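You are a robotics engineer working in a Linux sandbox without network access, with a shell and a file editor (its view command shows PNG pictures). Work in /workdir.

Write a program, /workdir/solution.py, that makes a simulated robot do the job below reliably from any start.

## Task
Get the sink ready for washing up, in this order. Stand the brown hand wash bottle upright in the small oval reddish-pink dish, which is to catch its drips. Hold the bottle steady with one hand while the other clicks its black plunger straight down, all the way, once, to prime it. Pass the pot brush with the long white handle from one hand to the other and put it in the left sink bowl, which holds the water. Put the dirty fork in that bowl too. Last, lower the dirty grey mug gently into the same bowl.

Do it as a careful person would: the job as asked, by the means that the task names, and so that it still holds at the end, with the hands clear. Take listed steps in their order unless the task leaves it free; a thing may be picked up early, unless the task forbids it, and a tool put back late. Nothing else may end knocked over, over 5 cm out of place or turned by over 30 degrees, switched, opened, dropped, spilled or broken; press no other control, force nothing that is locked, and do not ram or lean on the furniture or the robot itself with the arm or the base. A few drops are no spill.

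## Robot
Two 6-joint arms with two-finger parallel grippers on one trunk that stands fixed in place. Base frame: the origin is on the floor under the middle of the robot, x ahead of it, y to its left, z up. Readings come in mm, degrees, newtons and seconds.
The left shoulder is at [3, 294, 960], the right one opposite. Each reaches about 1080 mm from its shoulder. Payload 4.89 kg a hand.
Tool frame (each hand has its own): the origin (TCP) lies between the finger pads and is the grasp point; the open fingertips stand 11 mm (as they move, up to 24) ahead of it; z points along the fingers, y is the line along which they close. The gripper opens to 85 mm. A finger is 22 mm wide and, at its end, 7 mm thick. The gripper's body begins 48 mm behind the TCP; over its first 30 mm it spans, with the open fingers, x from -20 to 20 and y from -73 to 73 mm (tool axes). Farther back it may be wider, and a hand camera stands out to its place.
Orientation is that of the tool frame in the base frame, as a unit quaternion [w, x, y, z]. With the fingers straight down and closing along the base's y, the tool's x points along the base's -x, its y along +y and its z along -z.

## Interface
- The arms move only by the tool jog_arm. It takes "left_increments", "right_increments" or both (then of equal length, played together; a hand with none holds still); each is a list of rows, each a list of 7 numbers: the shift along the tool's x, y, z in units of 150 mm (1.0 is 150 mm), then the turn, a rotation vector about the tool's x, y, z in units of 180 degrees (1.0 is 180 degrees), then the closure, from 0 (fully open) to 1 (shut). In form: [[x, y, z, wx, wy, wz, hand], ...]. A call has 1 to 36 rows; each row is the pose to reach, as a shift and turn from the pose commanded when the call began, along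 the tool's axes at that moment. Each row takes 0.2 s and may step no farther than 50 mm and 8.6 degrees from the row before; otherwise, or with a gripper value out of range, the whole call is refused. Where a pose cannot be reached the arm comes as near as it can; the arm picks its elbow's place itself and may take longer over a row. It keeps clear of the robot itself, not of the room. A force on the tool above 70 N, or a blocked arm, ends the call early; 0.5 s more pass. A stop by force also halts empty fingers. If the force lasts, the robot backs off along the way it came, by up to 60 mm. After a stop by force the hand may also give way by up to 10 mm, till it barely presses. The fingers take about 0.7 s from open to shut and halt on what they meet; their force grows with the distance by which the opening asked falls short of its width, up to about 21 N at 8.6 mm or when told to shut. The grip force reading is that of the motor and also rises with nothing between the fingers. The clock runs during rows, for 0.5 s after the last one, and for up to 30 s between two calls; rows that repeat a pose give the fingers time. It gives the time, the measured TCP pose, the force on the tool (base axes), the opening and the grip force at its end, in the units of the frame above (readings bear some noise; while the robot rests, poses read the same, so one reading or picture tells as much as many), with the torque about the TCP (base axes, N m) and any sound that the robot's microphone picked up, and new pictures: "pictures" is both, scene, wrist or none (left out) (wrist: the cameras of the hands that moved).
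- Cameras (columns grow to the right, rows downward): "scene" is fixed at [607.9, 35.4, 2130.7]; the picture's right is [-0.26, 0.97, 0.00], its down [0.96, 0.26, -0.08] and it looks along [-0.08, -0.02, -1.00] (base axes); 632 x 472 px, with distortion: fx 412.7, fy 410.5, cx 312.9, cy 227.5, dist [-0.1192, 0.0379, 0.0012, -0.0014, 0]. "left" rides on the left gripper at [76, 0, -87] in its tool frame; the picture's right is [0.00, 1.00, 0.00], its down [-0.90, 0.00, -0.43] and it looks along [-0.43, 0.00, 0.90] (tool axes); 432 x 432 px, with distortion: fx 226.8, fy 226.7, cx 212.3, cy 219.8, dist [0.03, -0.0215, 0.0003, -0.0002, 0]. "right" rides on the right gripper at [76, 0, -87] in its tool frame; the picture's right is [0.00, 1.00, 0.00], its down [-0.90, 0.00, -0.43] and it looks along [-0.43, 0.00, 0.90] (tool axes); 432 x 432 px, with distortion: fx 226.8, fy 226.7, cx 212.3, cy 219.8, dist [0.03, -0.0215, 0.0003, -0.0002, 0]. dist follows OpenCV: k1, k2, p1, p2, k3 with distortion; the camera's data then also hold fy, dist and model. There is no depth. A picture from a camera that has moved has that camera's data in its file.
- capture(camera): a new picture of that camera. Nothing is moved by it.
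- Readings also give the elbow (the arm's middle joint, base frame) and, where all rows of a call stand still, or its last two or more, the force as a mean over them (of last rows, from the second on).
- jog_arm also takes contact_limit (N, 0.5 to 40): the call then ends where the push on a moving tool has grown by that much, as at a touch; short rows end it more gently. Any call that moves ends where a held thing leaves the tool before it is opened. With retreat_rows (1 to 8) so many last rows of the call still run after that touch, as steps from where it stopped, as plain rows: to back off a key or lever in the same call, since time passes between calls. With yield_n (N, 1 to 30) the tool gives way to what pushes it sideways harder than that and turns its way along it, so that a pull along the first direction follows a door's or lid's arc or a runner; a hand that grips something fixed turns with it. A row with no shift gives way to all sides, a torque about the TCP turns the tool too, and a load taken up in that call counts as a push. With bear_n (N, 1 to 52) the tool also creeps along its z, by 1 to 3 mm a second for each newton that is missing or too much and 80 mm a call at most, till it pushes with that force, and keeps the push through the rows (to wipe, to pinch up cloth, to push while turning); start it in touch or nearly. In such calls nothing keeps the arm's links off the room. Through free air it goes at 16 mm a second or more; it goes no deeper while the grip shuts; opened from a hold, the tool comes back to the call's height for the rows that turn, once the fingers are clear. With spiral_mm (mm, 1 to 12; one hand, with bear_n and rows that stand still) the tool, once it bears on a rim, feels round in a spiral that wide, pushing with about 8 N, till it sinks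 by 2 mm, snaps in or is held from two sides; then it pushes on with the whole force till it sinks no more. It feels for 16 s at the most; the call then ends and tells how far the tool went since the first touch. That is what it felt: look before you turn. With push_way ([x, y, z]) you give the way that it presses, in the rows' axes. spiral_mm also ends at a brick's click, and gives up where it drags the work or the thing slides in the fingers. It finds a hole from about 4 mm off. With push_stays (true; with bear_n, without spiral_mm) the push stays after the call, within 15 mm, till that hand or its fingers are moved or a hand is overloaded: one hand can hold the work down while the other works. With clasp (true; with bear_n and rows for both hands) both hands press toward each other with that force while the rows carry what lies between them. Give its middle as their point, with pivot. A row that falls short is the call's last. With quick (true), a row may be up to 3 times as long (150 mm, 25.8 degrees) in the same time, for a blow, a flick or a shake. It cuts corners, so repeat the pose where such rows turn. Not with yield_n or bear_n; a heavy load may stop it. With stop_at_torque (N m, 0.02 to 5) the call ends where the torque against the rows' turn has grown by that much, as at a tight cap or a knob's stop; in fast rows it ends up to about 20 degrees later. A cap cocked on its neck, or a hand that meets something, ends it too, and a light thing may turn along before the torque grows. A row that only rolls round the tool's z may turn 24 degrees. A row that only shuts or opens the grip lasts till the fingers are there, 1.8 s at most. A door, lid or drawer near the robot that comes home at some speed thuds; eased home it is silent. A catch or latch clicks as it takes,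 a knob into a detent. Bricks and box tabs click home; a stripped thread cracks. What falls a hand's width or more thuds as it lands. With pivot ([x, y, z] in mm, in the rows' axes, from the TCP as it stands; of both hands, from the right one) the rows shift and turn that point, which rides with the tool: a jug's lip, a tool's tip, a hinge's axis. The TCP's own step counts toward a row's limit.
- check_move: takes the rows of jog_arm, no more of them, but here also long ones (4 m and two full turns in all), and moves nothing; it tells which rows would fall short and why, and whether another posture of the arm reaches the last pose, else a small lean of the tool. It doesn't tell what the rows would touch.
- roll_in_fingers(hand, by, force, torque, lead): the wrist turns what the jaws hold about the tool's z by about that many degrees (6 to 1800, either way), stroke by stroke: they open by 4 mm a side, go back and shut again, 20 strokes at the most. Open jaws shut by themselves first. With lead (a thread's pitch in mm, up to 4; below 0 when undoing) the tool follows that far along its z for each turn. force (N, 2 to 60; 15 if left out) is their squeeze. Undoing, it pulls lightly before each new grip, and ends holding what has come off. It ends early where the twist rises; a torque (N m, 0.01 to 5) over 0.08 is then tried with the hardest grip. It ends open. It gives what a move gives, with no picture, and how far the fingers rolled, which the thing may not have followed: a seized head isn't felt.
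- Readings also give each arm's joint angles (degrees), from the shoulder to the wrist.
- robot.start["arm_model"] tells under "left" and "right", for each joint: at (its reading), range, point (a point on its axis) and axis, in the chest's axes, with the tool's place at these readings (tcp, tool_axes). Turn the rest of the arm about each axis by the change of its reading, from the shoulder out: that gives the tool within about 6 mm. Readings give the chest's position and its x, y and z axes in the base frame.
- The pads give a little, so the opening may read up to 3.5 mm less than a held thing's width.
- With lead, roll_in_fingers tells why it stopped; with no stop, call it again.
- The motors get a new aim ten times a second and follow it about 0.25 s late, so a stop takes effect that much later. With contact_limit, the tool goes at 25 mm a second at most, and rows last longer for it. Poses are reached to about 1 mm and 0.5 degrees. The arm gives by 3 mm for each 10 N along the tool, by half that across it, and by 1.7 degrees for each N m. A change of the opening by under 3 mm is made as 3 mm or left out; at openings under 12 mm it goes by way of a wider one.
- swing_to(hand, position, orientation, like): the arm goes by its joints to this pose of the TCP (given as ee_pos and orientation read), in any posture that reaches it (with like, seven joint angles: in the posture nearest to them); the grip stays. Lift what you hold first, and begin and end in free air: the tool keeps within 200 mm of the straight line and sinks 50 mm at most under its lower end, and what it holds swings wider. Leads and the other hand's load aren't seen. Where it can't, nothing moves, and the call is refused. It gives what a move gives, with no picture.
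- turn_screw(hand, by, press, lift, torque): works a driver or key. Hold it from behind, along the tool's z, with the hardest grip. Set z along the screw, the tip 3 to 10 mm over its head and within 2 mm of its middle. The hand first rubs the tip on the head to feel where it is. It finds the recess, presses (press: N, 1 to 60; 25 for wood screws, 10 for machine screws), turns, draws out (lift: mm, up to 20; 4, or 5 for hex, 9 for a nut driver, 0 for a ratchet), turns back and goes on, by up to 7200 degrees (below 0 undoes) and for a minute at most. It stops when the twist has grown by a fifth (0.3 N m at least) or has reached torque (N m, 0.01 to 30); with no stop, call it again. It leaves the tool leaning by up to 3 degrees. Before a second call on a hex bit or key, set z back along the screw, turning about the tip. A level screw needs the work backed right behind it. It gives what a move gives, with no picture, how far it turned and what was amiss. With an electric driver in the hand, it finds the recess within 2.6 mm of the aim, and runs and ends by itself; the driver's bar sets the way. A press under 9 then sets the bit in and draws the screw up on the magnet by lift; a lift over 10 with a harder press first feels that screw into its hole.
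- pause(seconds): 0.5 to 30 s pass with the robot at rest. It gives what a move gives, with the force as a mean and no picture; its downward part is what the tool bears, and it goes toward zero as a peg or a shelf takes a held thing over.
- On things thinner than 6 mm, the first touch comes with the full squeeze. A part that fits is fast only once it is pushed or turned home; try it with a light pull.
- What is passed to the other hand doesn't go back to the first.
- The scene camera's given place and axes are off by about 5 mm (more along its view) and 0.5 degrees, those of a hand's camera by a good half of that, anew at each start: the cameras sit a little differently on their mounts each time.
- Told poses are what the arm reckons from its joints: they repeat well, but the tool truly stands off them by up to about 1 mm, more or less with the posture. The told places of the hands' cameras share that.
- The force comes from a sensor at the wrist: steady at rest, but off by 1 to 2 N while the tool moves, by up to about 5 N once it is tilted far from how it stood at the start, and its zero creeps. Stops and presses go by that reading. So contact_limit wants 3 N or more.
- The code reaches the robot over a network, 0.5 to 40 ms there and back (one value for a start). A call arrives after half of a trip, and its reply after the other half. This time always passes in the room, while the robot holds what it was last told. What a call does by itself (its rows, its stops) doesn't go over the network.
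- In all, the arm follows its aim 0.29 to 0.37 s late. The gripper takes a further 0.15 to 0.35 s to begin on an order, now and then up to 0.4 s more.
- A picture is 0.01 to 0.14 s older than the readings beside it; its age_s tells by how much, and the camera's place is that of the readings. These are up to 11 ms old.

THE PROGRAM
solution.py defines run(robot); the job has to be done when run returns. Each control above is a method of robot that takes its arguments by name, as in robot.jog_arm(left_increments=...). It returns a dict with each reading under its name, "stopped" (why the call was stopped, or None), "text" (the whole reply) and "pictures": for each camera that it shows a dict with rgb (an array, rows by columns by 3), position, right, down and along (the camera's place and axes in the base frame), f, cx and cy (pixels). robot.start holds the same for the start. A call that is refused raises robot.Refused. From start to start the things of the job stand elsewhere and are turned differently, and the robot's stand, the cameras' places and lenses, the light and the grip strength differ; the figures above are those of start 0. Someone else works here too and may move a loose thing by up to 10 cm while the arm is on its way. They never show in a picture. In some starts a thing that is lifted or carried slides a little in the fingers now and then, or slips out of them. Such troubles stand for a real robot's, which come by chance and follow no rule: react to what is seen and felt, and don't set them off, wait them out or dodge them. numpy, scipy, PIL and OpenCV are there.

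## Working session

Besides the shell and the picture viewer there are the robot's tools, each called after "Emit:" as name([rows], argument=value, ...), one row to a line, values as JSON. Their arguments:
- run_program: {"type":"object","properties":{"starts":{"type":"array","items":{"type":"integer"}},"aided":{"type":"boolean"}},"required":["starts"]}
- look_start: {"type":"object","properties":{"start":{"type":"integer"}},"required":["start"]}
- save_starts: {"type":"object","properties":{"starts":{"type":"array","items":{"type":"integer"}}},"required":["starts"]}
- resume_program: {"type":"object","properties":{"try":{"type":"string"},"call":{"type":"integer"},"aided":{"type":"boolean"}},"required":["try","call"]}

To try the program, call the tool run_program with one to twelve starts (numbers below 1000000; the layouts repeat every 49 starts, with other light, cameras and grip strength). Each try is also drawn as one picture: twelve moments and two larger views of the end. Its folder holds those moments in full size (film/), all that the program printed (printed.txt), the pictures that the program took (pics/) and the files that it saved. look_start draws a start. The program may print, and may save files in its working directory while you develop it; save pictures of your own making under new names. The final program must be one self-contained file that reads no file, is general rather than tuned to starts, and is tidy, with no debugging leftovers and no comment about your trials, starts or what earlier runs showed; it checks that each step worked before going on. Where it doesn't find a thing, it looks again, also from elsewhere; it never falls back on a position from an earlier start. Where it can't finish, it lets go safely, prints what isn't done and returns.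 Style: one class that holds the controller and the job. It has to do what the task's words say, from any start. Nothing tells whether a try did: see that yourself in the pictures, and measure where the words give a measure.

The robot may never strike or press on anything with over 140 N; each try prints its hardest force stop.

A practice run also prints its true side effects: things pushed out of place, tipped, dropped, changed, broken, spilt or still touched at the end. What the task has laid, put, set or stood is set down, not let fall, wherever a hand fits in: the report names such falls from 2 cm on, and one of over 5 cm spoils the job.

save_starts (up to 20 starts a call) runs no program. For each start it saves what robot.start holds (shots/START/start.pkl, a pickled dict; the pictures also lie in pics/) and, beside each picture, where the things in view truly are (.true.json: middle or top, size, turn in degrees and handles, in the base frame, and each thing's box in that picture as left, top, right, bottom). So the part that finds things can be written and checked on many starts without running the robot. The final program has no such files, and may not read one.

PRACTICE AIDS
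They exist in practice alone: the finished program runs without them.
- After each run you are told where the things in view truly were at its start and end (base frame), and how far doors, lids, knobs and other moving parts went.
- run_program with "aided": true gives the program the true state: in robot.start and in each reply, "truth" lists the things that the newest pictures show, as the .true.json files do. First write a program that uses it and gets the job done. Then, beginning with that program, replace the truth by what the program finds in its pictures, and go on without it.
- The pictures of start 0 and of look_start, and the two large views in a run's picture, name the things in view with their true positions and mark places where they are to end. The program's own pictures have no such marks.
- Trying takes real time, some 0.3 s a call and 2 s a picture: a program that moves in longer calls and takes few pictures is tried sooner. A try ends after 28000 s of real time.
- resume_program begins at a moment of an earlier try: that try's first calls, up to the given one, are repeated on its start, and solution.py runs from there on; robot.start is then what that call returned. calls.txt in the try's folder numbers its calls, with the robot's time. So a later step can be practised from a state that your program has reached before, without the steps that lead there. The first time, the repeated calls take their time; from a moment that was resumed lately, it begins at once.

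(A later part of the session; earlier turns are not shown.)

```bash
cd /workdir && ls && wc -l src/*.py && cat build.sh && cat scen11.py
```

```text
base0.py
build.sh
bv.py
dev.py
dv.py
e1.py
e10.py
e11.py
e12.py
e13.py
e14.py
e15.py
e16.py
e17.py
e18.py
e19.py
e2.py
e20.py
e21.py
e22.py
e3.py
e4.py
e5.py
e6.py
e7.py
e8.py
e9.py
ed.py
endv.py
fix.py
g16.py
g17.py
geo.py
h1.py
h2.py
h3.py
h4.py
hb.py
hb2.py
hd.py
hf.py
hg.py
hk.py
hl.py
hv.py
kin.py
lm.py
mock.py
mock2.py
mock3.py
mock4.py
mont.py
pics
probe.py
probe2.py
probe3.py
probe4.py
probe5.py
probe6.py
probe7.py
res93.py
runs
scen.py
scen10.py
scen11.py
scen2.py
scen3.py
scen4.py
scen5.py
scen6.py
scen7.py
scen8.py
scen9.py
seq.py
shapes.py
sheet.py
shots
solution.py
solution_023.py
solution_v10.py
solution_v11.py
solution_v12.py
solution_v13.py
solution_v7.py
solution_v8.py
solution_v9.py
src
src_ctx10a
src_ctx11a
src_ctx12a
src_ctx12b
src_ctx13a
src_ctx4
src_ctx6a
src_ctx7a
src_ctx8a
src_ctx9a
start0
t1.py
t10.py
t11.py
t12.py
t13.py
t14.py
t15.py
t16.py
t17.py
t18.py
t19.py
t2.py
t20.py
t3.py
t4.py
t5.py
t6.py
t7.py
t8.py
t9.py
tab.py
tab2.py
tk.py
v
vb.py
vc.py
ve.py
ve2.py
vf.py
vfb.py
vfe.py
vg.py
vh.py
vk.py
vk2.py
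vl.py
vm.py
vs.py
vsl.py
vt.py
vw.py
  354 src/1_head.py
  415 src/2_vision.py
  819 src/3_job.py
 1588 total
#!/bin/sh
cd /workdir
cat src/1_head.py src/2_vision.py src/3_job.py > solution.py
[ "$1" = dev ] && cat dev.py >> solution.py
python3 -c "import ast;ast.parse(open('solution.py').read())" && wc -l solution.py


# ======================= SCENARIO: the bottle leaves the fingers during its carry =======================
def true_bottle(T):
    b=T['hand wash bottle']; a=-np.array(T['black hand wash pump']['axis'],float); a/=length(a)
    if a[2]>0.98: return true_pose('bottle',b)
    x=np.cross([0,0,1],a); x/=length(x); P=shift(*(np.array(b['centre'])-93.5*a)); P[:3,:3]=np.c_[x,np.cross(a,x),a]; return P
_lf=locate_fallen; _FF=[None,0]
def locate_fallen(*a):
    _FF[:]=_lf(*a); return tuple(_FF)
class SlipJob(DevJob):
    drops=DROPS=2
    def play(self,hand,poses,**o):
        st=[]; fr=_sys._getframe(1)
        while fr: st.append(fr.f_code.co_name); fr=fr.f_back
        if self.drops and self.load[hand] and st[:2]==['travel','put_down'] and len(poses)>12:
            K=self.in_sink_frame(place_of(poses)); ok=np.flatnonzero((K[:,0]>-200)&(K[:,0]<170)&(np.arange(len(K))>2)&(np.arange(len(K))<len(K)-3))
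            if len(ok):
                self.drops-=1; i=self.dice.choice(ok); super().play(hand,poses[:i])
                self.opening[hand]=60.; T=self.pose(hand); super().play(hand,np.array([T,T,T,T])); 
                super().play(hand,T@shift(0,0,-np.array([15,30,45.]))); self.opening[hand]=0.; super().play(hand,self.pose(hand)[None].repeat(2,0))
                print('SUM DROP at K',K[i].round(),'call',self.robot.n,'w',self.width(hand)); return False
        return super().play(hand,poses,**o)
    def spot(self,name,hand,around=None):
        if name!='bottle' or self.drops==self.DROPS: return super().spot(name,hand,around)
        _FF[1]=-99; r=SinkJob.spot(self,name,hand,around); self.label('fall',name,hand,self.robot.pic); T=self.robot.truth
        msg=f'#{self.robot.n} {"spot" if around is None else "find"} bottle {r} up {_FOUND[1]:.1f} fallen {_FF[1]:.1f}'
        if 'black hand wash pump' in self.robot.fresh:
            P=true_bottle(T); msg+=f' true K{place_of(np.linalg.inv(self.sink)@P@shift(0,0,171)).round()} tilt {tilt_of(P):.0f}'
            if r: Q=self.things[name]; msg+=f' seen tilt {tilt_of(Q):.0f} err {place_of((Q-P)@shift(0,0,171)).round()}'
        print(('SUM ' if around is not None and r else '')+msg); return r
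    def stand_bottle(self):
        r=super().stand_bottle(); print('SUM stand',r,'failures',self.failures,'call',self.robot.n); return r
    def move_brush(self): raise SystemExit
def run(robot):
    j=SlipJob(Spy(robot)); j.dice=np.random.default_rng(int(robot.start['pictures']['left']['rgb'].sum()))
    try: j.run()
    except SystemExit: pass
```

```bash
cd /workdir && sed -n 1,520p src/3_job.py
```

```text
# ------------------------------------------------------------------ the job

TRIES = 8
STANDOFF, HOVER = 85.0, 45.0
SAG = 30.0  # more room under the bottle, which can slide a long way down in the fingers before they lose it
FINGERS = slice(22, 54)  # among the spheres round an arm, its gripper and its load
FROM_ABOVE, FROM_THE_SIDE = (90, 75, 60), (35, 50, 20)  # dips of a camera's view, the best first
SURE_MATCH, FAIR_MATCH = 5.0, 2.0
LOOK_FIRST = {"mug": (-200, 610), "dish": (-250, 350), "bottle": (240, 170), "fork": (-270, -250), "brush": (-12, -420)}
GRIP_OPENING = {"bottle": 44.0, "brush": 40.0, "fork": 36.0, "mug": 32.0}
HELD_WIDTH = {"bottle": (19.0, 30.0), "brush": (4.0, 24.0), "fork": (1.5, 16.0), "mug": (1.5, 12.0)}


def grips(name):
    """Tool poses in the frame of a thing that take hold of it, and how awkward each is."""
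    if name == "bottle":
        return carrying_grips()
    if name == "mug":
        round_rim, lean, side = grid(np.arange(60, 301, 15), (-20, 0, 20), (-90, 90))
        return (turn("z", round_rim) @ shift(MUG_WALL, 0, MUG_HEIGHT - 17) @ pointing(side, 90 + lean),
                np.abs(lean) / 15)
    if name == "fork":
        along, side, roll, lean = grid((2, -18, -38, -58), (0, 180), (-12, 0, 12), (-24, -12, 0, 12, 24))
        rise = 0.6 + 0.35 * np.abs(roll) + 0.12 * np.abs(lean)  # keeps the lowest corner of the fingers off the ground
        return (shift(0, 0, rise) @ handle_grips(along, side, roll, lean, fingertip(8)),
                (2 - along) / 10 + np.abs(roll) / 3 + np.abs(lean) / 6)
    along, side, roll, lean = grid((-50, -4, 24), (0, 180), (-32, -16, -8, 0, 8, 16, 32), (-24, -8, 0, 8, 16, 32))
    return (handle_grips(along, side, roll, lean, 12),
            np.abs(along + 4) / 8 + (180 - side) / 45 + (roll / 20) ** 2 + (lean / 24) ** 2)


def collar_grips(height, aheads, dips):
    """Grips from the side that have the bottle's collar so far ahead of the TCP, and how awkward each is."""
    heading, dip, roll, ahead = grid(np.arange(0, 360, 7.5), dips, (0, 180), aheads)
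    return shift(0, 0, height) @ pointing(heading, dip, roll) @ shift(0, 0, -ahead), roll / 360 + ahead / 5


def carrying_grips():
    """Grips on the collar, best with a finger under the nozzle, which then catches the bottle if it slides."""
    holds, awkward = collar_grips(COLLAR - 1, (0, 4, 8), (-12, -4, 4, 12, 20))
    across, facing_nozzle, upward = holds[:, :3, 2].T
    awkward += 12 * (upward > 0)  # meant for a fallen bottle whose top lies near a wall
    return holds, awkward + np.interp(np.abs(across) + 0.1 * np.sign(facing_nozzle), (0.45, 0.65), (4, 0))


def steadying_grips():
    """Grips that leave the nozzle room to go down: low, shallow, and best not with the hand rising under it."""
    holds, awkward = collar_grips(COLLAR - 6, 10, (4, 12, 20))
    _, facing_nozzle, upward = holds[:, :3, 2].T
    return holds, awkward - 16 * upward * (facing_nozzle > 0.4)


def handle_grips(along, side, roll, lean, ahead):
    """Grips from above on a handle that lies along x, `ahead` of the TCP, rolled round it and leaning along it."""
    return shift(along, 0, 0) @ turn("x", roll) @ turn("y", lean) @ pointing(side, 90) @ shift(0, 0, -ahead)


class SinkJob:
    """The controller of both arms and the steps of the job."""

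    def __init__(self, robot):
        self.robot = robot
        self.reading = robot.start
        self.random = np.random.default_rng(0)
        self.opening = dict.fromkeys(HANDS, OPEN)  # as last asked for
        self.load = dict.fromkeys(HANDS)           # name of the held thing and its pose in the tool frame
        self.things = {}                           # poses of the things that lie or stand somewhere
        self.booked = {}                           # poses that are kept free for things yet to come
        self.unseen = []                           # boxes to keep out of until they have been looked into
        self.mount = {}                            # how far each hand's camera sits off its told place
        self.rest = {}
        self.sink = np.eye(4)
        self.taker = None                          # the hand that the brush has been passed to
        self.failures = 0                          # of the step in hand

    # ---- readings

    def pose(self, hand):
        pose = shift(*self.reading[hand + "_ee_pos"])
        pose[:3, :3] = Rotation.from_quat(np.roll(self.reading[hand + "_orientation"], -1)).as_matrix()
        return pose

    def joints(self, hand):
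        return np.delete(self.reading[hand + "_joint angles"], 2)

    def width(self, hand):
        return self.reading[hand + "_width"]

    def force(self, hand):
        return np.array(self.reading[hand + "_contact_force"], float)

    def moment(self, hand):
        return np.array(self.reading[hand + "_moment"], float)

    def in_sink_frame(self, points):
        return apply(np.linalg.inv(self.sink), points)

    # ---- clearance and the choice of poses

    def riders(self, opening, load):
        """Spheres round a gripper and what it holds, in the tool frame."""
        spheres = gripper_spheres(opening)
        return np.vstack([spheres, carried(load[1], BULK[load[0]])]) if load else spheres

    def bulk(self, hand, tool=None, opening=None):
        """Spheres round an arm, where it stands or with the tool at the given pose."""
        tool, links = arm_frames(hand, self.joints(hand) if tool is None else arm_joints(hand, tool))
        links[..., ELBOW, 3] += ELBOW_ROOM
        riders = self.riders(self.width(hand), self.load[hand]) if opening is None else gripper_spheres(opening)
        return np.concatenate([links, carried(tool, riders)], -2)

    def gaps(self, hand, joints, opening, load=None, spare=(), partner=None):
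        """Room round each sphere of an arm, its gripper and its load; things named in `spare` do not count."""
        tool, links = arm_frames(hand, joints)
        body = np.concatenate([links[..., 2:, :], carried(tool, self.riders(opening, load))], -2)
        points, local = body[..., :3], self.in_sink_frame(body[..., :3])
        shy = {"brush": (0, 0, 0, 14)} if self.taker == OTHER[hand] else {}  # the first hand must not touch it again
        others = [carried(pose, BULK[name] + shy.get(name, 0)) for name, pose in self.things.items()
                  if name not in spare]
        room = sphere_distance(points, self.bulk(OTHER[hand]) if partner is None else partner)
        room[..., ELBOW.start - 2:ELBOW.stop - 2] -= ELBOW_ROOM
        room = np.min([room, kitchen_distance(local), box_distance(local, self.unseen), box_distance(points, STAND)], 0)
        if others:
            room = np.minimum(room, sphere_distance(points, np.vstack(others)))
        own = links[..., :16, :] + np.outer(np.arange(16) == 15, (0, 0, 0, 20))  # the forearm thickens at its end
        room[..., 19:] = np.minimum(room[..., 19:], sphere_distance(points[..., 19:, :], own))
        return room - body[..., 3]

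    def strain(self, hand, tools, opening, load=None, spare=(), partner=None, resting=False):
        """A cost for tool poses that grows near obstacles and joint limits; infinite where they cannot be taken."""
        joints = arm_joints(hand, tools)
        slack = posture_slack(joints, opening)
        cost = np.full(slack.shape, np.inf)
        able = slack > 1
        if able.any():
            gaps = self.gaps(hand, joints[able], opening, load, spare, partner)
            gaps[:, FINGERS] += 2 * min(self.failures, 4)  # they feel their way, and the room may have been misjudged
            if resting:
                gaps[:, -len(BULK[load[0]]):] += 12
            crowding = np.exp(-np.maximum(gaps, -20) / 12)
            total = 8 * crowding[:, :FINGERS.start].max(1) + 3 * length(crowding[:, FINGERS.start:])
            cost[able] = np.where(gaps.min(1) > -2.5, total + 4 * np.exp(-slack[able] / 8), np.inf)
        return cost

    def rest_bulk(self, hand):
        return self.bulk(hand, self.rest[hand], OPEN)

    def whim(self, shape):
        """Costs drawn by chance, so that a choice that has failed is not made again and again."""
        return self.random.uniform(0, min(self.failures, 4), shape)

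    def effort(self, hand, tools):
        """A small cost for the way to these poses."""
        way = length((arm_joints(hand, tools) - self.joints(hand)) * JOINT_LEVER)
        return way / 1500 + self.whim(way.shape)

    # ---- motion

    def play(self, hand, poses, **options):
        """Run the tool through the poses, one a row. Tells whether nothing stopped it."""
        base = self.pose(hand)
        for part in np.array_split(poses, (len(poses) + 35) // 36):
            steps = np.linalg.inv(base) @ part
            rows = np.c_[place_of(steps) / 150, Rotation.from_matrix(steps[:, :3, :3]).as_rotvec() / np.pi,
                         np.full(len(part), 1 - self.opening[hand] / OPEN)]
            self.reading = self.robot.jog_arm(**{hand + "_increments": rows.tolist()}, **options)
            if self.reading["stopped"] or apart(self.pose(hand), part[-1])[0] > 25:
                return False
            base = part[-1]
        return True

    def follow(self, hand, way, pace, **options):
        """Go along a fine chain of poses, at most `pace` mm a row."""
        return self.play(hand, paced(way, pace, arm_joints(hand, way)), **options)

    def line(self, hand, goal, pace=20.0, **options):
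        """Go straight to a pose."""
        return self.follow(hand, blend(self.pose(hand), goal, [0, 1]), pace, **options)

    def feel(self, hand, goal, limit=4.0, pace=4.0):
        """Go slowly toward a pose and stop at a touch. Tells whether it got there untouched."""
        return self.line(hand, goal, pace, contact_limit=limit)

    def set_fingers(self, hand, opening):
        if opening != self.opening[hand]:
            self.opening[hand] = opening
            self.play(hand, self.pose(hand)[None].repeat(2, 0))

    def route(self, hand, goal, margin):
        """A fine chain of tool poses on a clear way to the goal, or None.

        An empty hand is led by its joints. A loaded one is led through space, so that it turns about the
        vertical and its load stays over the counter.
        """
        start, load = self.pose(hand), self.load[hand]
        hangs = [load, ("bottle", load[1] @ shift(0, 0, -SAG))] if load and load[0] == "bottle" else [load]
        if load:
            change = goal[:3, :3] @ start[:3, :3].T
            twist = np.degrees(np.arctan2(change[1, 0] - change[0, 1], change[0, 0] + change[1, 1]))
            tilted = turn("z", -twist) @ goal
            wound = (arm_joints(hand, goal) - self.joints(hand)) @ [-1, 0, 0, 0, 0, 1] * SIDE[hand]
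            twist += 360 * np.round((wound - twist) / 360) * (abs(start[2, 2]) > 0.8)
            scale = np.array([1, 1, 1, 3.5, 3.5 * apart(start, tilted)[1] + 1])
            ends = np.array([np.r_[place_of(start), 0, 0], np.r_[place_of(goal), twist, 1]]) * scale
            spread = np.array([110, 110, 110, 130, 0])

            def posture(states):
                x, y, z, yaw, share = (states / scale).T
                tools = turn("z", yaw) @ blend(start, tilted, share)
                tools[:, :3, 3] = np.c_[x, y, z]
                return arm_joints(hand, tools)
        else:
            ends = np.array([arm_joints(hand, start), arm_joints(hand, goal)]) * JOINT_LEVER
            spread = np.array([170, 170, 170, 120, 90, 40])

            def posture(states):
                return states / JOINT_LEVER

        def room(joints):
            gaps = np.hstack([self.gaps(hand, joints, self.width(hand), hang) for hang in hangs])
            inland = np.full(len(joints), 999.0)
            if load:
                middle = apply(arm_frames(hand, joints)[0] @ load[1], np.array([MIDDLE[load[0]]]))
                inland = self.in_sink_frame(middle)[:, 0, 0] - COUNTER_EDGE - 30
            return np.c_[gaps, inland, 5 * posture_slack(joints, self.width(hand))]

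        at_ends = room(posture(ends)) - 1

        def clear(states):
            near_ends = at_ends + 0.15 * np.maximum(length(states[:, None] - ends) - 10, 0)[..., None]
            return np.all(room(posture(states)) >= np.minimum(margin, near_ends.min(1)), 1)

        def draw(count):
            between = ends[0] + self.random.uniform(-0.1, 1.1) * (ends[1] - ends[0])
            return between + self.random.normal(0, spread) * min(0.6 + count / 60, 2.5)

        way = connect(ends[0], ends[1], clear, draw)
        if way is None:
            return None
        states = np.vstack([np.linspace(a, b, int(length(b - a) / 6) + 2)[1:] for a, b in zip(way, way[1:])])
        return np.concatenate([[start], arm_frames(hand, posture(states))[0]])

    def travel(self, hand, goal):
        """Go to a pose round all obstacles. Tells whether it got there, with its load if it has one."""
        def arrived():
            distance, angle = apart(self.pose(hand), goal)
            return distance < 12 and angle < 3

        for margin in (30, 20, 12, 12):
            way = None if arrived() else self.route(hand, goal, margin)
            if way is None:
                continue
            self.play(hand, np.concatenate([paced(way, 28 if self.load[hand] else 44, arm_joints(hand, way)), [goal]]))
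            if self.load[hand] and not self.holds(hand):
                return False
            if self.reading["stopped"]:
                behind = way[:np.argmin(np.add(*apart(way, self.pose(hand)))) + 1][:-16:-1]
                self.follow(hand, np.concatenate([[self.pose(hand)], behind]), 15)
                return False
        return arrived()

    def park(self, hand):
        """Take an empty hand back to its side. Out of a cramped place it first feels its way back along the fingers."""
        for _ in range(4):
            if self.travel(hand, self.rest[hand]) or apart(self.pose(hand), self.rest[hand])[0] < 80:
                return
            behind = self.pose(hand) @ shift(0, 0, -40)
            if np.isfinite(self.strain(hand, behind[None], self.width(hand), spare=self.things)[0]):
                self.feel(hand, behind, limit=6)
        raise RuntimeError(f"the {hand} arm found no way back to its side")

    def back_off(self, hand, distance=STANDOFF):
        """Draw the hand back along its fingers."""
        self.line(hand, self.pose(hand) @ shift(0, 0, -distance), 12)

    def holds(self, hand):
        """Whether the fingers are shut on a load; one that has slipped out is struck off."""
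        if self.load[hand] and self.width(hand) < 1:
            name, in_tool = self.load[hand]
            self.things[name], self.load[hand] = shift(0, 0, -80) @ self.pose(hand) @ in_tool, None  # somewhere below
            print(f"The {name} has slipped from the {hand} hand.")
        return self.load[hand] is not None

    def pinch(self, hand, name, pose):
        """Shut the fingers on a thing, and open them again unless it is as wide as it should be."""
        self.set_fingers(hand, 0.0)
        low, high = HELD_WIDTH[name]
        if low <= self.width(hand) <= high:
            self.load[hand] = name, np.linalg.inv(self.pose(hand)) @ pose
            self.things.pop(name, None)
        else:
            self.set_fingers(hand, GRIP_OPENING[name])
        return self.holds(hand)

    # ---- looking

    def view(self, camera, screens=()):
        """A new picture, ready for matching; the arms and the given spheres hide what lies behind them."""
        picture = dict(self.robot.capture(camera=camera)["pictures"][camera])
        if camera in HANDS:
            picture["position"] = picture["position"] + self.pose(camera)[:3, :3] @ self.mount[camera]
        return prepare(picture, np.vstack([*(self.bulk(hand, opening=self.width(hand)) for hand in HANDS), *screens]))

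    def look_at(self, hand, point, dips=FROM_ABOVE, along=(0, 0, 0), partner=None):
        """Bring a hand's camera to face a point with nothing in between, best `along` a line if one is given.

        Tells whether that could be done.
        """
        heading, dip, roll, distance = grid(np.arange(0, 360, 20), dips, (0, 180), (300, 375))
        camera = shift(*point) @ pointing(heading, dip, roll) @ shift(0, 0, -distance) @ turn("z", 90)
        tools = camera @ turn("x", -12) @ np.linalg.inv(CAMERA_MOUNT)
        sight = np.linspace(point, place_of(camera), 9, axis=1)[:, 2:]
        free = np.minimum(kitchen_distance(self.in_sink_frame(sight)),
                          sphere_distance(sight, self.bulk(OTHER[hand], opening=self.width(OTHER[hand]))))
        cost = self.strain(hand, tools, self.width(hand), partner=partner) + self.effort(hand, tools) + distance / 150
        cost += np.abs(dip - dips[0]) / 30 + 4 * np.exp(-np.maximum(free.min(1), -20) / 20)
        cost -= 8 * np.abs(camera[:, :3, 2] @ along)
        return any(self.travel(hand, tools[i]) for i in np.argsort(cost)[:3] if np.isfinite(cost[i]))

    def last_place(self, name):
        """The x, y and heading in the sink frame at which a thing was last seen, or None."""
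        return flat(np.linalg.inv(self.sink) @ self.things[name]) if name in self.things else None

    def spot(self, name, hand, around=None):
        """Seek a thing in a new picture, near its last place or widely round another. Tells whether it is there."""
        poses = {load[0]: self.pose(holder) @ load[1] for holder, load in self.load.items() if load} | self.things
        hiding = [carried(poses["bottle"], BULK["bottle"])] if name == "dish" and "bottle" in poses else []
        views, before, last = [self.view(hand, hiding)], self.things.get(name), self.last_place(name)
        middle, reach = (last, 120) if around is None else (around, 220)
        pose, match = locate(name, views, self.sink, middle, reach, self.random, last, self.last_place("dish"))
        if name == "bottle" and before is not None and (around is not None or not upright(before)):
            fallen = locate_fallen(views, self.sink, self.random, around, before)
            pose, match = fallen if fallen[1] > match else (pose, match)
        stayed = pose is not None and before is not None and apart(pose, before)[0] < 12
        if match < (FAIR_MATCH if stayed else SURE_MATCH):
            return False
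        if stayed and around is None and name in ("bottle", "mug") and upright(before):
            pose[:3, :3] = before[:3, :3]  # from close by, their heading hardly shows
        self.things[name] = pose
        return True

    def watch(self, hand, point, ahead=()):
        """Let the other hand's camera face a hand's load from the side, clear of the tool poses that lie ahead."""
        sweep = np.vstack([self.bulk(hand, tool) for tool in (self.pose(hand), *ahead, self.rest[hand])])
        self.look_at(OTHER[hand], point, FROM_THE_SIDE, self.pose(hand)[:3, 1], sweep)

    def spot_load(self, hand):
        """Look with both hands' cameras how a load now sits in the fingers. Gives its pose."""
        name, in_tool = self.load[hand]
        seen, match = locate_held(name, [self.view(camera) for camera in HANDS], self.pose(hand), in_tool, self.random)
        if match > SURE_MATCH:
            self.load[hand] = name, seen
        return self.pose(hand) @ self.load[hand][1]

    def search_for(self, name):
        """Look where a thing was last seen, then ever farther from there. Gives the hand that sees it, or None."""
        first = self.last_place(name)[:2] if name in self.things else np.array(LOOK_FIRST[name], float)
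        places = np.transpose(grid((-250, -10, 230), np.arange(-650, 1100, 240)))
        places = places[np.isfinite(surface_height(*places.T))]
        for x, y in [first, *places[np.argsort(length(places - first))]]:
            height = np.nan_to_num(surface_height(x, y), nan=COUNTER) + MIDDLE[name][2]
            point = place_of(self.sink @ shift(x, y, height))
            for hand in HANDS if point[1] > 0 else HANDS[::-1]:
                self.park(OTHER[hand])
                dips = FROM_THE_SIDE if name == "bottle" and height > COUNTER else FROM_ABOVE
                if self.look_at(hand, point, dips) and self.spot(name, hand, (x, y)):
                    return hand
        self.things.pop(name, None)
        return None

    def find(self, name):
        hand = self.search_for(name)
        if hand is None:
            raise RuntimeError(f"the {name} is nowhere to be seen")
        return hand

    def find_sink(self):
        for _ in range(3):
            views = [self.view(camera) for camera in (*HANDS, "scene")]
            self.sink, match = locate_sink(views, self.random)
            if match > 30:
                closer, match = locate_sink(views[:2], self.random, self.sink)
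                self.sink = closer if match > 15 else self.sink
                return
            for hand in HANDS:
                self.line(hand, shift(-20, 70 * SIDE[hand], 30) @ self.pose(hand))
        raise RuntimeError("the sink is nowhere to be seen")

    def check_cameras(self):
        for hand in HANDS:
            picture = self.robot.start["pictures"][hand]
            offset, match = mount_error(picture, self.pose(hand), self.width(hand), self.random)
            self.mount[hand] = offset * (match > SURE_MATCH)

    def survey(self):
        """Find the sink, a resting pose for each arm at its own side, and the things of the job."""
        self.check_cameras()
        self.find_sink()
        for hand in HANDS:
            x, y, z = grid((250, 330), (480, 560, 640), (1280, 1380))
            tools = shift(x, SIDE[hand] * y, z) @ pointing(0, 90)
            self.rest[hand] = tools[np.argmin(self.strain(hand, tools, OPEN) + (640 - y) / 400 + z / 1000)]
        self.unseen = [(COUNTER_EDGE + 15, WALL, -900, 1330, COUNTER, COUNTER + MUG_HEIGHT)]
        for name in ("mug", "dish", "bottle", "fork"):
            self.search_for(name)
        self.unseen = []

    # ---- taking hold and setting down

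    def berths(self, name, aside=False):
        """Poses in which a thing may be set down, at its goal or aside on the counter, and how poor each is."""
        if aside:
            x, y, yaw = grid(np.arange(-260, 200, 50), np.arange(-600, 1100, 60), np.arange(0, 360, 30))
            poses = lying(name, np.c_[x, y, yaw])
            body = carried(poses, BULK[name])
            x, y = body[..., 0], body[..., 1]
            firm = np.isfinite(surface_height(x, y)) & (x > COUNTER_EDGE + 30) & (basin_inset(body) < -35)
            cost = np.where(firm.all(1), np.abs((self.sink @ poses)[:, 1, 3]) / 60, np.inf)
        elif name == "bottle":
            twist = np.arange(0, 360, 7.5)
            return (self.things["dish"] @ shift(0, 0, DISH_FLOOR) @ turn("z", twist),
                    (np.abs(wrap(twist, 180)) / 25) ** 1.5)
        else:
            steps = np.arange(-110, 111, 22)
            x, y, yaw, slant = grid(steps, steps, np.arange(0, 360, 15), (0, 10, 20, 29) if name == "brush" else 0)
            afloat = np.maximum(WATER - 4, BOWL_FLOOR + 22 + 90 * np.sin(np.radians(slant)))
            poses = shift(x, y, afloat if name == "brush" else BOWL_FLOOR) @ turn("z", yaw) @ turn("y", slant)
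            x, y, _, radius = carried(poses, BULK[name]).T
            inside = np.min(np.minimum(130 - np.abs(x), 145 - np.abs(y)) - radius, 0)
            cost = 2 * np.exp(-inside / 14) + slant / 5
        poses, cost = poses[cost < 18], cost[cost < 18]
        taken = [carried(np.linalg.inv(self.sink) @ pose, BULK[other])
                 for other, pose in [*self.things.items(), *self.booked.items()] if other != name]
        taken = np.vstack(taken + [DRAIN] * (name != "brush")) * (1, 1, 0, 1)
        body = carried(poses, BULK[name])
        room = np.min(sphere_distance(body[..., :3] * (1, 1, 0), taken) - body[..., 3], 1)
        return self.sink @ poses, cost + 4 * np.exp(-np.maximum(room, -30) / 14)

    def berth_strain(self, hand, load, tools, partner=None):
        """The strain of coming down to these tool poses with a load, and of drawing back without it."""
        opening, spare = GRIP_OPENING[load[0]], self.spared(load[0])
        total = self.strain(hand, tools, opening, load, spare, partner, resting=True)
        able = np.isfinite(total)
        for clear in (shift(0, 0, HOVER) @ tools[able], tools[able] @ shift(0, 0, -STANDOFF)):
            total[able] += self.strain(hand, clear, opening, None, spare, partner) / 2
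        return total

    def best_berth(self, hand, load, berths, shunned=(), unreached=()):
        """The tool pose that best sets a load down in one of the berths, and its cost.

        It is best unlike the shunned poses, and nearer in posture to the present pose than to the unreached ones.
        """
        tools, partner = berths[0] @ np.linalg.inv(load[1]), self.rest_bulk(OTHER[hand])
        cost = berths[1] + self.effort(hand, tools)
        for distance, angle in (apart(tools, tool) for tool in shunned):
            cost += 4 * (distance < 50) + 8 * (angle < 25)
        for tool in unreached:
            joints = arm_joints(hand, tools)
            cost += 30 * (length(joints - arm_joints(hand, tool)) < length(joints - self.joints(hand)))
        best, total = cheapest(cost, lambda part: self.berth_strain(hand, load, tools[part], partner), 150)
        return (None, total) if best is None else (tools[best], total)

    @staticmethod
    def spared(name):
        """The things that are no obstacle while this one is handled."""
        return ("bottle", "dish") if name == "bottle" else (name,)

    def berth_cost(self, name, aside=False):
        """A function of a hand and its grip that tells how well the thing could then be set down."""
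        berths = self.berths(name, aside)
        return lambda hand, hold: self.best_berth(hand, (name, np.linalg.inv(hold)), berths)[1]

    def best_grip(self, name, hands, onward, among=None):
        """The hand and the grip that suit both the thing's place and the `onward` cost of what follows."""
        holds, awkward = among or grips(name)
        tools, spare = self.things[name] @ holds, self.spared(name)
        costs, choices = [], []
        for hand in hands:
            cost = awkward + self.effort(hand, tools)
            for back, weight in ((0, 1.0), (STANDOFF / 2, 0.5), (STANDOFF, 0.5)):
                cost += weight * self.strain(hand, tools @ shift(0, 0, -back), GRIP_OPENING[name], None, spare,
                                             self.rest_bulk(OTHER[hand]))
            shortlist = np.argsort(cost)[:30]
            costs += list(cost[shortlist])
            choices += [(hand, hold) for hold in holds[shortlist]]
        best, _ = cheapest(np.array(costs), lambda part: onward(*choices[part[0]]))
        return (None, None) if best is None else choices[best]

    def grasp(self, name, hand, hold):
        """Shut a hand on a thing, looking again on the last stretch. Tells whether it holds it."""
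        planned = self.things[name]

        def still_there():
            return self.spot(name, hand) and max(np.divide(apart(planned, self.things[name]), (18, 12))) < 1

        self.park(OTHER[hand])
        self.set_fingers(hand, GRIP_OPENING[name])
        if not self.travel(hand, planned @ hold @ shift(0, 0, -STANDOFF)):
            return False
        for back in (0.45 * STANDOFF, 0.0):
            if not still_there():
                break
            untouched = self.feel(hand, self.things[name] @ hold @ shift(0, 0, -back), limit=6)
        else:
            if still_there() and apart(self.pose(hand), self.things[name] @ hold)[0] < 9:
                if not untouched:
                    self.back_off(hand, 1.5)
                if self.pinch(hand, name, self.things[name]):
                    return True
        self.back_off(hand, STANDOFF + place_of(np.linalg.inv(planned @ hold) @ self.pose(hand))[2])
        return False

    def lift(self, name, hand, hold):
        """Take hold of a thing and lift it. Tells whether it came along."""
        if self.grasp(name, hand, hold):
            self.line(hand, shift(0, 0, 14) @ self.pose(hand), 5)
            if self.holds(hand):
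                self.back_off(hand, 50)
```

```bash
cd /workdir && sed -n 520,820p src/3_job.py
```

```text
                self.back_off(hand, 50)
        return self.holds(hand)

    def put_down(self, hand, aside=False):
        """Carry the load to a berth and let go of it there. Tells whether it did; if not, the load has slipped out.

        A load that comes to rest too high may stand on something, and is taken to another berth. If it rests
        just as high there, it has slid down in the fingers.
        """
        name, shunned, unreached, leeway = self.load[hand][0], [], [], 9.0
        hover, into_dish = HOVER + SAG * (name == "bottle"), name == "bottle" and not aside
        while self.holds(hand):
            self.park(OTHER[hand])
            goal, _ = self.best_berth(hand, self.load[hand], self.berths(name, aside), shunned, unreached)
            if goal is None or len(shunned) == TRIES:
                raise RuntimeError(f"there is no place within reach for the {name}")
            shunned.append(goal)
            if not self.travel(hand, shift(0, 0, hover) @ goal):
                unreached.append(goal)
                continue
            aim = self.guide_bottle(hand, goal) if into_dish else goal
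            if aim is not None and self.lower(hand, aim):
                height = place_of(self.pose(hand) - aim)[2]
                if self.bottle_sits(hand) if into_dish else height < leeway:
                    self.release(hand)
                    return True
                leeway = height + 4
            self.line(hand, shift(0, 0, max(hover - place_of(self.pose(hand) - goal)[2], 15)) @ self.pose(hand), 8)
        return False

    def guide_bottle(self, hand, goal):
        """Bring the bottle upright close over the dish, with both in view. Gives the tool pose that sets it down.

        Gives None where the dish has been moved or the bottle sits so that this takes a new plan.
        """
        berth = goal @ self.load[hand][1]
        self.watch(hand, place_of(berth) + [0, 0, 70], (goal, goal @ shift(0, 0, -STANDOFF)))
        for height in (HOVER - 10, 20):
            if not self.holds(hand):
                return None
            self.spot_load(hand)
            self.spot("dish", OTHER[hand])
            offset = place_of(self.things["dish"] - berth) * (1, 1, 0)
            goal = shift(*offset) @ berth @ np.linalg.inv(self.load[hand][1])
            if length(offset) > 20 or np.isinf(self.berth_strain(hand, self.load[hand], goal[None])[0]):
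                return None
            self.line(hand, shift(0, 0, height) @ goal, 5)
        return goal

    def bottle_sits(self, hand):
        """Whether the held bottle is seen to stand upright on the floor of the dish."""
        bottle = self.spot_load(hand)
        self.spot("dish", OTHER[hand])
        offset = place_of(bottle - self.things["dish"] @ shift(0, 0, DISH_FLOOR))
        return length(offset[:2]) < 15 and offset[2] < 9 and upright(bottle)

    def lower(self, hand, goal):
        """Lower the load toward its berth till it comes to rest. Tells whether it is still held."""
        afloat = self.load[hand][0] == "brush" and place_of(goal)[2] < COUNTER
        for _ in range(2):
            self.feel(hand, shift(0, 0, 0 if afloat else -12) @ goal, pace=3)
            if not self.holds(hand) or place_of(self.pose(hand) - goal)[2] < 4:
                break
        return self.holds(hand)

    def release(self, hand):
        name, in_tool = self.load[hand]
        self.things[name], self.load[hand] = self.pose(hand) @ in_tool, None
        if name == "bottle":
            self.duck(hand)
        self.set_fingers(hand, GRIP_OPENING[name])
        self.back_off(hand)

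    def duck(self, hand):
        """If the bottle has slid in the fingers, loosen them and bring them down, so that its nozzle cannot catch."""
        slid = place_of(self.pose(hand) - self.things["bottle"])[2] - COLLAR
        tools = shift(0, 0, -slid * np.array([1.0, 0.6, 0.3])) @ self.pose(hand)
        strain = sum(self.strain(hand, tools @ shift(0, 0, -back), GRIP_OPENING["bottle"], None, self.spared("bottle"))
                     for back in (0, STANDOFF))
        if slid > 5 and np.isfinite(strain).any():
            self.set_fingers(hand, 33.0)
            self.feel(hand, tools[np.argmax(np.isfinite(strain))], limit=7)

    def lay_out(self, name, hands=HANDS):
        """Bring a thing that no hand can take further as it lies to the counter between the arms."""
        hand, hold = self.best_grip(name, hands, self.berth_cost(name, aside=True))
        if hand is None:
            print(f"No hand can get at the {name} where it seems to be.")
        elif self.lift(name, hand, hold):
            self.put_down(hand, aside=True)

    def fetch(self, name, hands, onward):
        """Take a thing up with the grip that best suits the `onward` cost. Gives the hand that holds it, or None."""
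        hand, hold = self.best_grip(name, hands, onward)
        if hand is None:
            self.lay_out(name, hands)
        return hand if hand and self.lift(name, hand, hold) else None

    # ---- the steps

    def bottle_in_dish(self):
        if not self.spot("dish", self.find("bottle")):
            self.find("dish")
        bottle = self.things["bottle"]
        return upright(bottle) and length(place_of(bottle - self.things["dish"])[:2]) < 18

    def stand_bottle(self):
        self.find("dish")
        self.find("bottle")
        hand = self.fetch("bottle", HANDS, self.berth_cost("bottle"))
        return hand and self.put_down(hand) and self.bottle_in_dish()

    def keep_bottle_standing(self):
        return self.bottle_in_dish() or self.stand_bottle()

    def presses(self, holder, hold, bottle):
        """Tool poses of the other hand with its shut fingertips on the plunger, and their cost."""
        heading, dip = grid(np.arange(0, 360, 15), (90, 80, 70))
        top = place_of(bottle @ shift(0, 0, PUMP_TOP + 11 * np.cos(np.radians(dip))))  # aslant, an edge touches first
        tools = shift(*top.T) @ pointing(heading, dip) @ shift(0, 0, -fingertip(0))
        partner = self.bulk(holder, bottle @ hold, 26.0)
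        strain = sum(self.strain(OTHER[holder], shift(0, 0, rise) @ tools, 0.0, None, ("bottle",), partner)
                     for rise in (-PUMP_STROKE, 50))
        return tools, strain + (90 - dip) / 5

    def press(self, holder):
        """Push the plunger of the held bottle down with the other hand. Tells whether it went all the way."""
        presser, in_tool = OTHER[holder], self.load[holder][1]
        tools, cost = self.presses(holder, np.linalg.inv(in_tool), self.pose(holder) @ in_tool)
        touch = tools[np.argmin(cost + self.effort(presser, tools))]
        self.set_fingers(presser, 0.0)
        if not self.travel(presser, shift(0, 0, 50) @ touch):
            return False
        self.line(presser, shift(0, 0, 3) @ touch, 6)
        idle, steady, downward = self.force(presser), self.moment(holder), -self.pose(presser)[2, :3]
        self.play(presser, self.pose(presser)[None].repeat(30, 0), bear_n=26, push_way=downward.tolist())
        depth, push = place_of(touch - self.pose(presser))[2], (self.force(presser) - idle)[2]
        on_fingers = length(self.moment(holder) - steady) > 0.25  # the nozzle may have come down on them too soon
        self.line(presser, shift(0, 0, 50) @ touch, 8)
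        return (1.3 if on_fingers else -3) < depth - PUMP_STROKE < 8 and push > 18

    def prime_pump(self):
        if not self.keep_bottle_standing():
            return False
        bottle = self.things["bottle"]
        holder, hold = self.best_grip("bottle", HANDS, lambda hand, hold: self.presses(hand, hold, bottle)[1].min(),
                                      steadying_grips())
        if holder is None or not self.grasp("bottle", holder, hold):
            return False
        try:
            pressed = self.press(holder)
            self.park(OTHER[holder])
        finally:
            self.release(holder)
        return pressed

    def tail_grips(self, taker):
        """The grips with which a hand may take the brush over by its tail, and their cost up to its berth."""
        roll, lean = grid((-15, 0, 15), (-10, -22, -34, -46, -58))
        holds, onward = handle_grips(-78, 0, roll, lean, 5), self.berth_cost("brush")
        return holds, np.abs(roll) / 30 + np.abs(lean) / 40 + [onward(taker, hold) for hold in holds]

    def taking_strain(self, giver, tool, brush, holds):
        """The strain of each of the other hand's grips on a brush that a hand holds out."""
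        partner = np.vstack([self.bulk(giver, tool, 15.0), carried(brush, BULK["brush"][-2:])])
        return sum(self.strain(OTHER[giver], brush @ holds @ shift(0, 0, -back), GRIP_OPENING["brush"], None,
                               ("brush",), partner) for back in (0, STANDOFF))

    def best_meeting(self, giver, in_tool, holds, onward):
        """The tool pose in which a hand best holds the brush out to the other one, and its cost."""
        middle = np.clip(self.in_sink_frame(np.zeros((1, 3)))[0, 1], -60, 400)
        x, y, z, yaw = grid((-190, -110), np.arange(middle + 90, min(middle - 100, 0), -90), (1000, 1110),
                            np.arange(0, 360, 20))
        brushes = self.sink @ shift(x, y, z) @ turn("z", yaw)
        tools = brushes @ np.linalg.inv(in_tool)
        cost = self.strain(giver, tools, 15.0, ("brush", in_tool), ("brush",), self.rest_bulk(OTHER[giver]))
        drawn_back = arm_joints(giver, tools @ shift(0, 0, -STANDOFF))
        cost[posture_slack(drawn_back, GRIP_OPENING["brush"]) < 1] = np.inf
        cost += length(np.c_[x + 110, y, z - 1000]) / 80 + self.whim(len(cost))  # best low over the bowl, as it drips

        def taking(part):
            return np.min(onward - onward.min() + self.taking_strain(giver, tools[part[0]], brushes[part[0]], holds))

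        best, total = cheapest(cost + onward.min(), taking)
        return (None, total) if best is None else (tools[best], total)

    def pass_brush(self, giver):
        """Hand the brush over in the air. Tells whether the other hand has it.

        If not, it has slipped out, or it sat so badly in the fingers that it has been laid down for a new grip.
        """
        taker = OTHER[giver]
        self.set_fingers(taker, GRIP_OPENING["brush"])
        takes = self.tail_grips(taker)
        for _ in range(2):
            self.park(taker)
            meeting, _ = self.best_meeting(giver, self.load[giver][1], *takes)
            if meeting is not None and self.travel(giver, meeting) and self.take_over(giver, *takes):
                self.taker, self.load[giver] = taker, None
                self.set_fingers(giver, GRIP_OPENING["brush"])
                self.back_off(giver)
                self.park(giver)
                return self.holds(taker)
            if not self.holds(giver):
                return False
        self.put_down(giver, aside=True)
        return False

    def take_over(self, giver, holds, onward):
        """Let the other hand look how the brush is held out, and shut on its tail. Tells whether it has a hold."""
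        taker = OTHER[giver]
        self.watch(giver, place_of(self.pose(giver)))
        if not self.holds(giver):
            return False
        brush = self.spot_load(giver)
        cost = onward + self.taking_strain(giver, self.pose(giver), brush, holds)
        tool = brush @ holds[np.argmin(cost)]
        if np.isinf(cost.min()) or not self.travel(taker, tool @ shift(0, 0, -STANDOFF)):
            return False
        self.feel(taker, tool, limit=6)
        if apart(self.pose(taker), tool)[0] < 8 and self.pinch(taker, "brush", brush):
            return True
        self.line(taker, tool @ shift(0, 0, -STANDOFF), 12)
        return False

    def book_mug_berth(self):
        """Keep the best place for the mug free of the brush and the fork."""
        if "mug" in self.things:
            hand, hold = self.best_grip("mug", HANDS, self.berth_cost("mug"))
            if hand:
                in_tool = np.linalg.inv(hold)
                self.booked["mug"] = self.best_berth(hand, ("mug", in_tool), self.berths("mug"))[0] @ in_tool

    def move_brush(self):
        if self.taker:  # it slipped out after the pass, and must not go back to the first hand
            return self.put_in_bowl("brush", [self.taker])
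        self.book_mug_berth()
        self.find("brush")
        takes = {hand: self.tail_grips(OTHER[hand]) for hand in HANDS}
        giver = self.fetch("brush", HANDS,
                           lambda hand, hold: self.best_meeting(hand, np.linalg.inv(hold), *takes[hand])[1])
        return giver and self.pass_brush(giver) and self.put_down(self.taker) and self.settled("brush", self.taker)

    def put_in_bowl(self, name, hands=HANDS):
        """Set a thing down in the left bowl. One that has slipped into it is taken up again and set down."""
        finder = self.find(name)
        slipped_in = self.in_bowl(name) and self.settled(name, finder)
        if slipped_in and self.best_grip(name, hands, self.berth_cost(name))[0] is None:
            print(f"The {name} has slipped into the left bowl, and no hand can get at it to set it down anew.")
            return True
        hand = self.fetch(name, hands, self.berth_cost(name))
        return hand and self.put_down(hand) and self.settled(name, hand)

    def in_bowl(self, name):
        return name in self.things and bowl_inset(self.last_place(name), "left") > 0

    def settled(self, name, hand):
        """Look into the left bowl to see how its contents have settled. Tells whether the thing is among them."""
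        if self.look_at(hand, place_of(self.sink) + [0, 0, WATER]):
            for thing in filter(self.in_bowl, ("brush", "fork", "mug")):
                self.spot(thing, hand)
        return self.in_bowl(name)

    def let_go(self):
        """Set down whatever is still held, on the counter or else on what lies below it."""
        for hand in HANDS:
            with contextlib.suppress(RuntimeError):
                if self.load[hand]:
                    self.put_down(hand, aside=True)
            if self.load[hand]:
                self.feel(hand, shift(0, 0, BOWL_FLOOR - place_of(self.pose(hand))[2]) @ self.pose(hand))
                self.release(hand)

    def run(self):
        steps = [("stand the bottle in the dish", self.stand_bottle),
                 ("prime the pump", self.prime_pump),
                 ("pass the brush into the left bowl", self.move_brush),
                 ("put the fork into the left bowl", lambda: self.put_in_bowl("fork")),
                 ("lower the mug into the left bowl", lambda: self.put_in_bowl("mug")),
                 ("see that the bottle still stands in the dish", self.keep_bottle_standing)]
        try:
            self.survey()
            while steps:
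                if steps[0][1]():
                    print("Done:", steps.pop(0)[0])
                    self.failures = 0
                elif self.failures < TRIES:
                    self.failures += 1
                else:
                    raise RuntimeError("try after try has failed")
            for hand in HANDS:
                self.park(hand)
        except (RuntimeError, self.robot.Refused) as trouble:
            print(f"Stopped: {trouble}.")
            print("Not done:", "; ".join(words for words, _ in steps) or "clearing the hands away")
            self.let_go()


def run(robot):
    SinkJob(robot).run()
```

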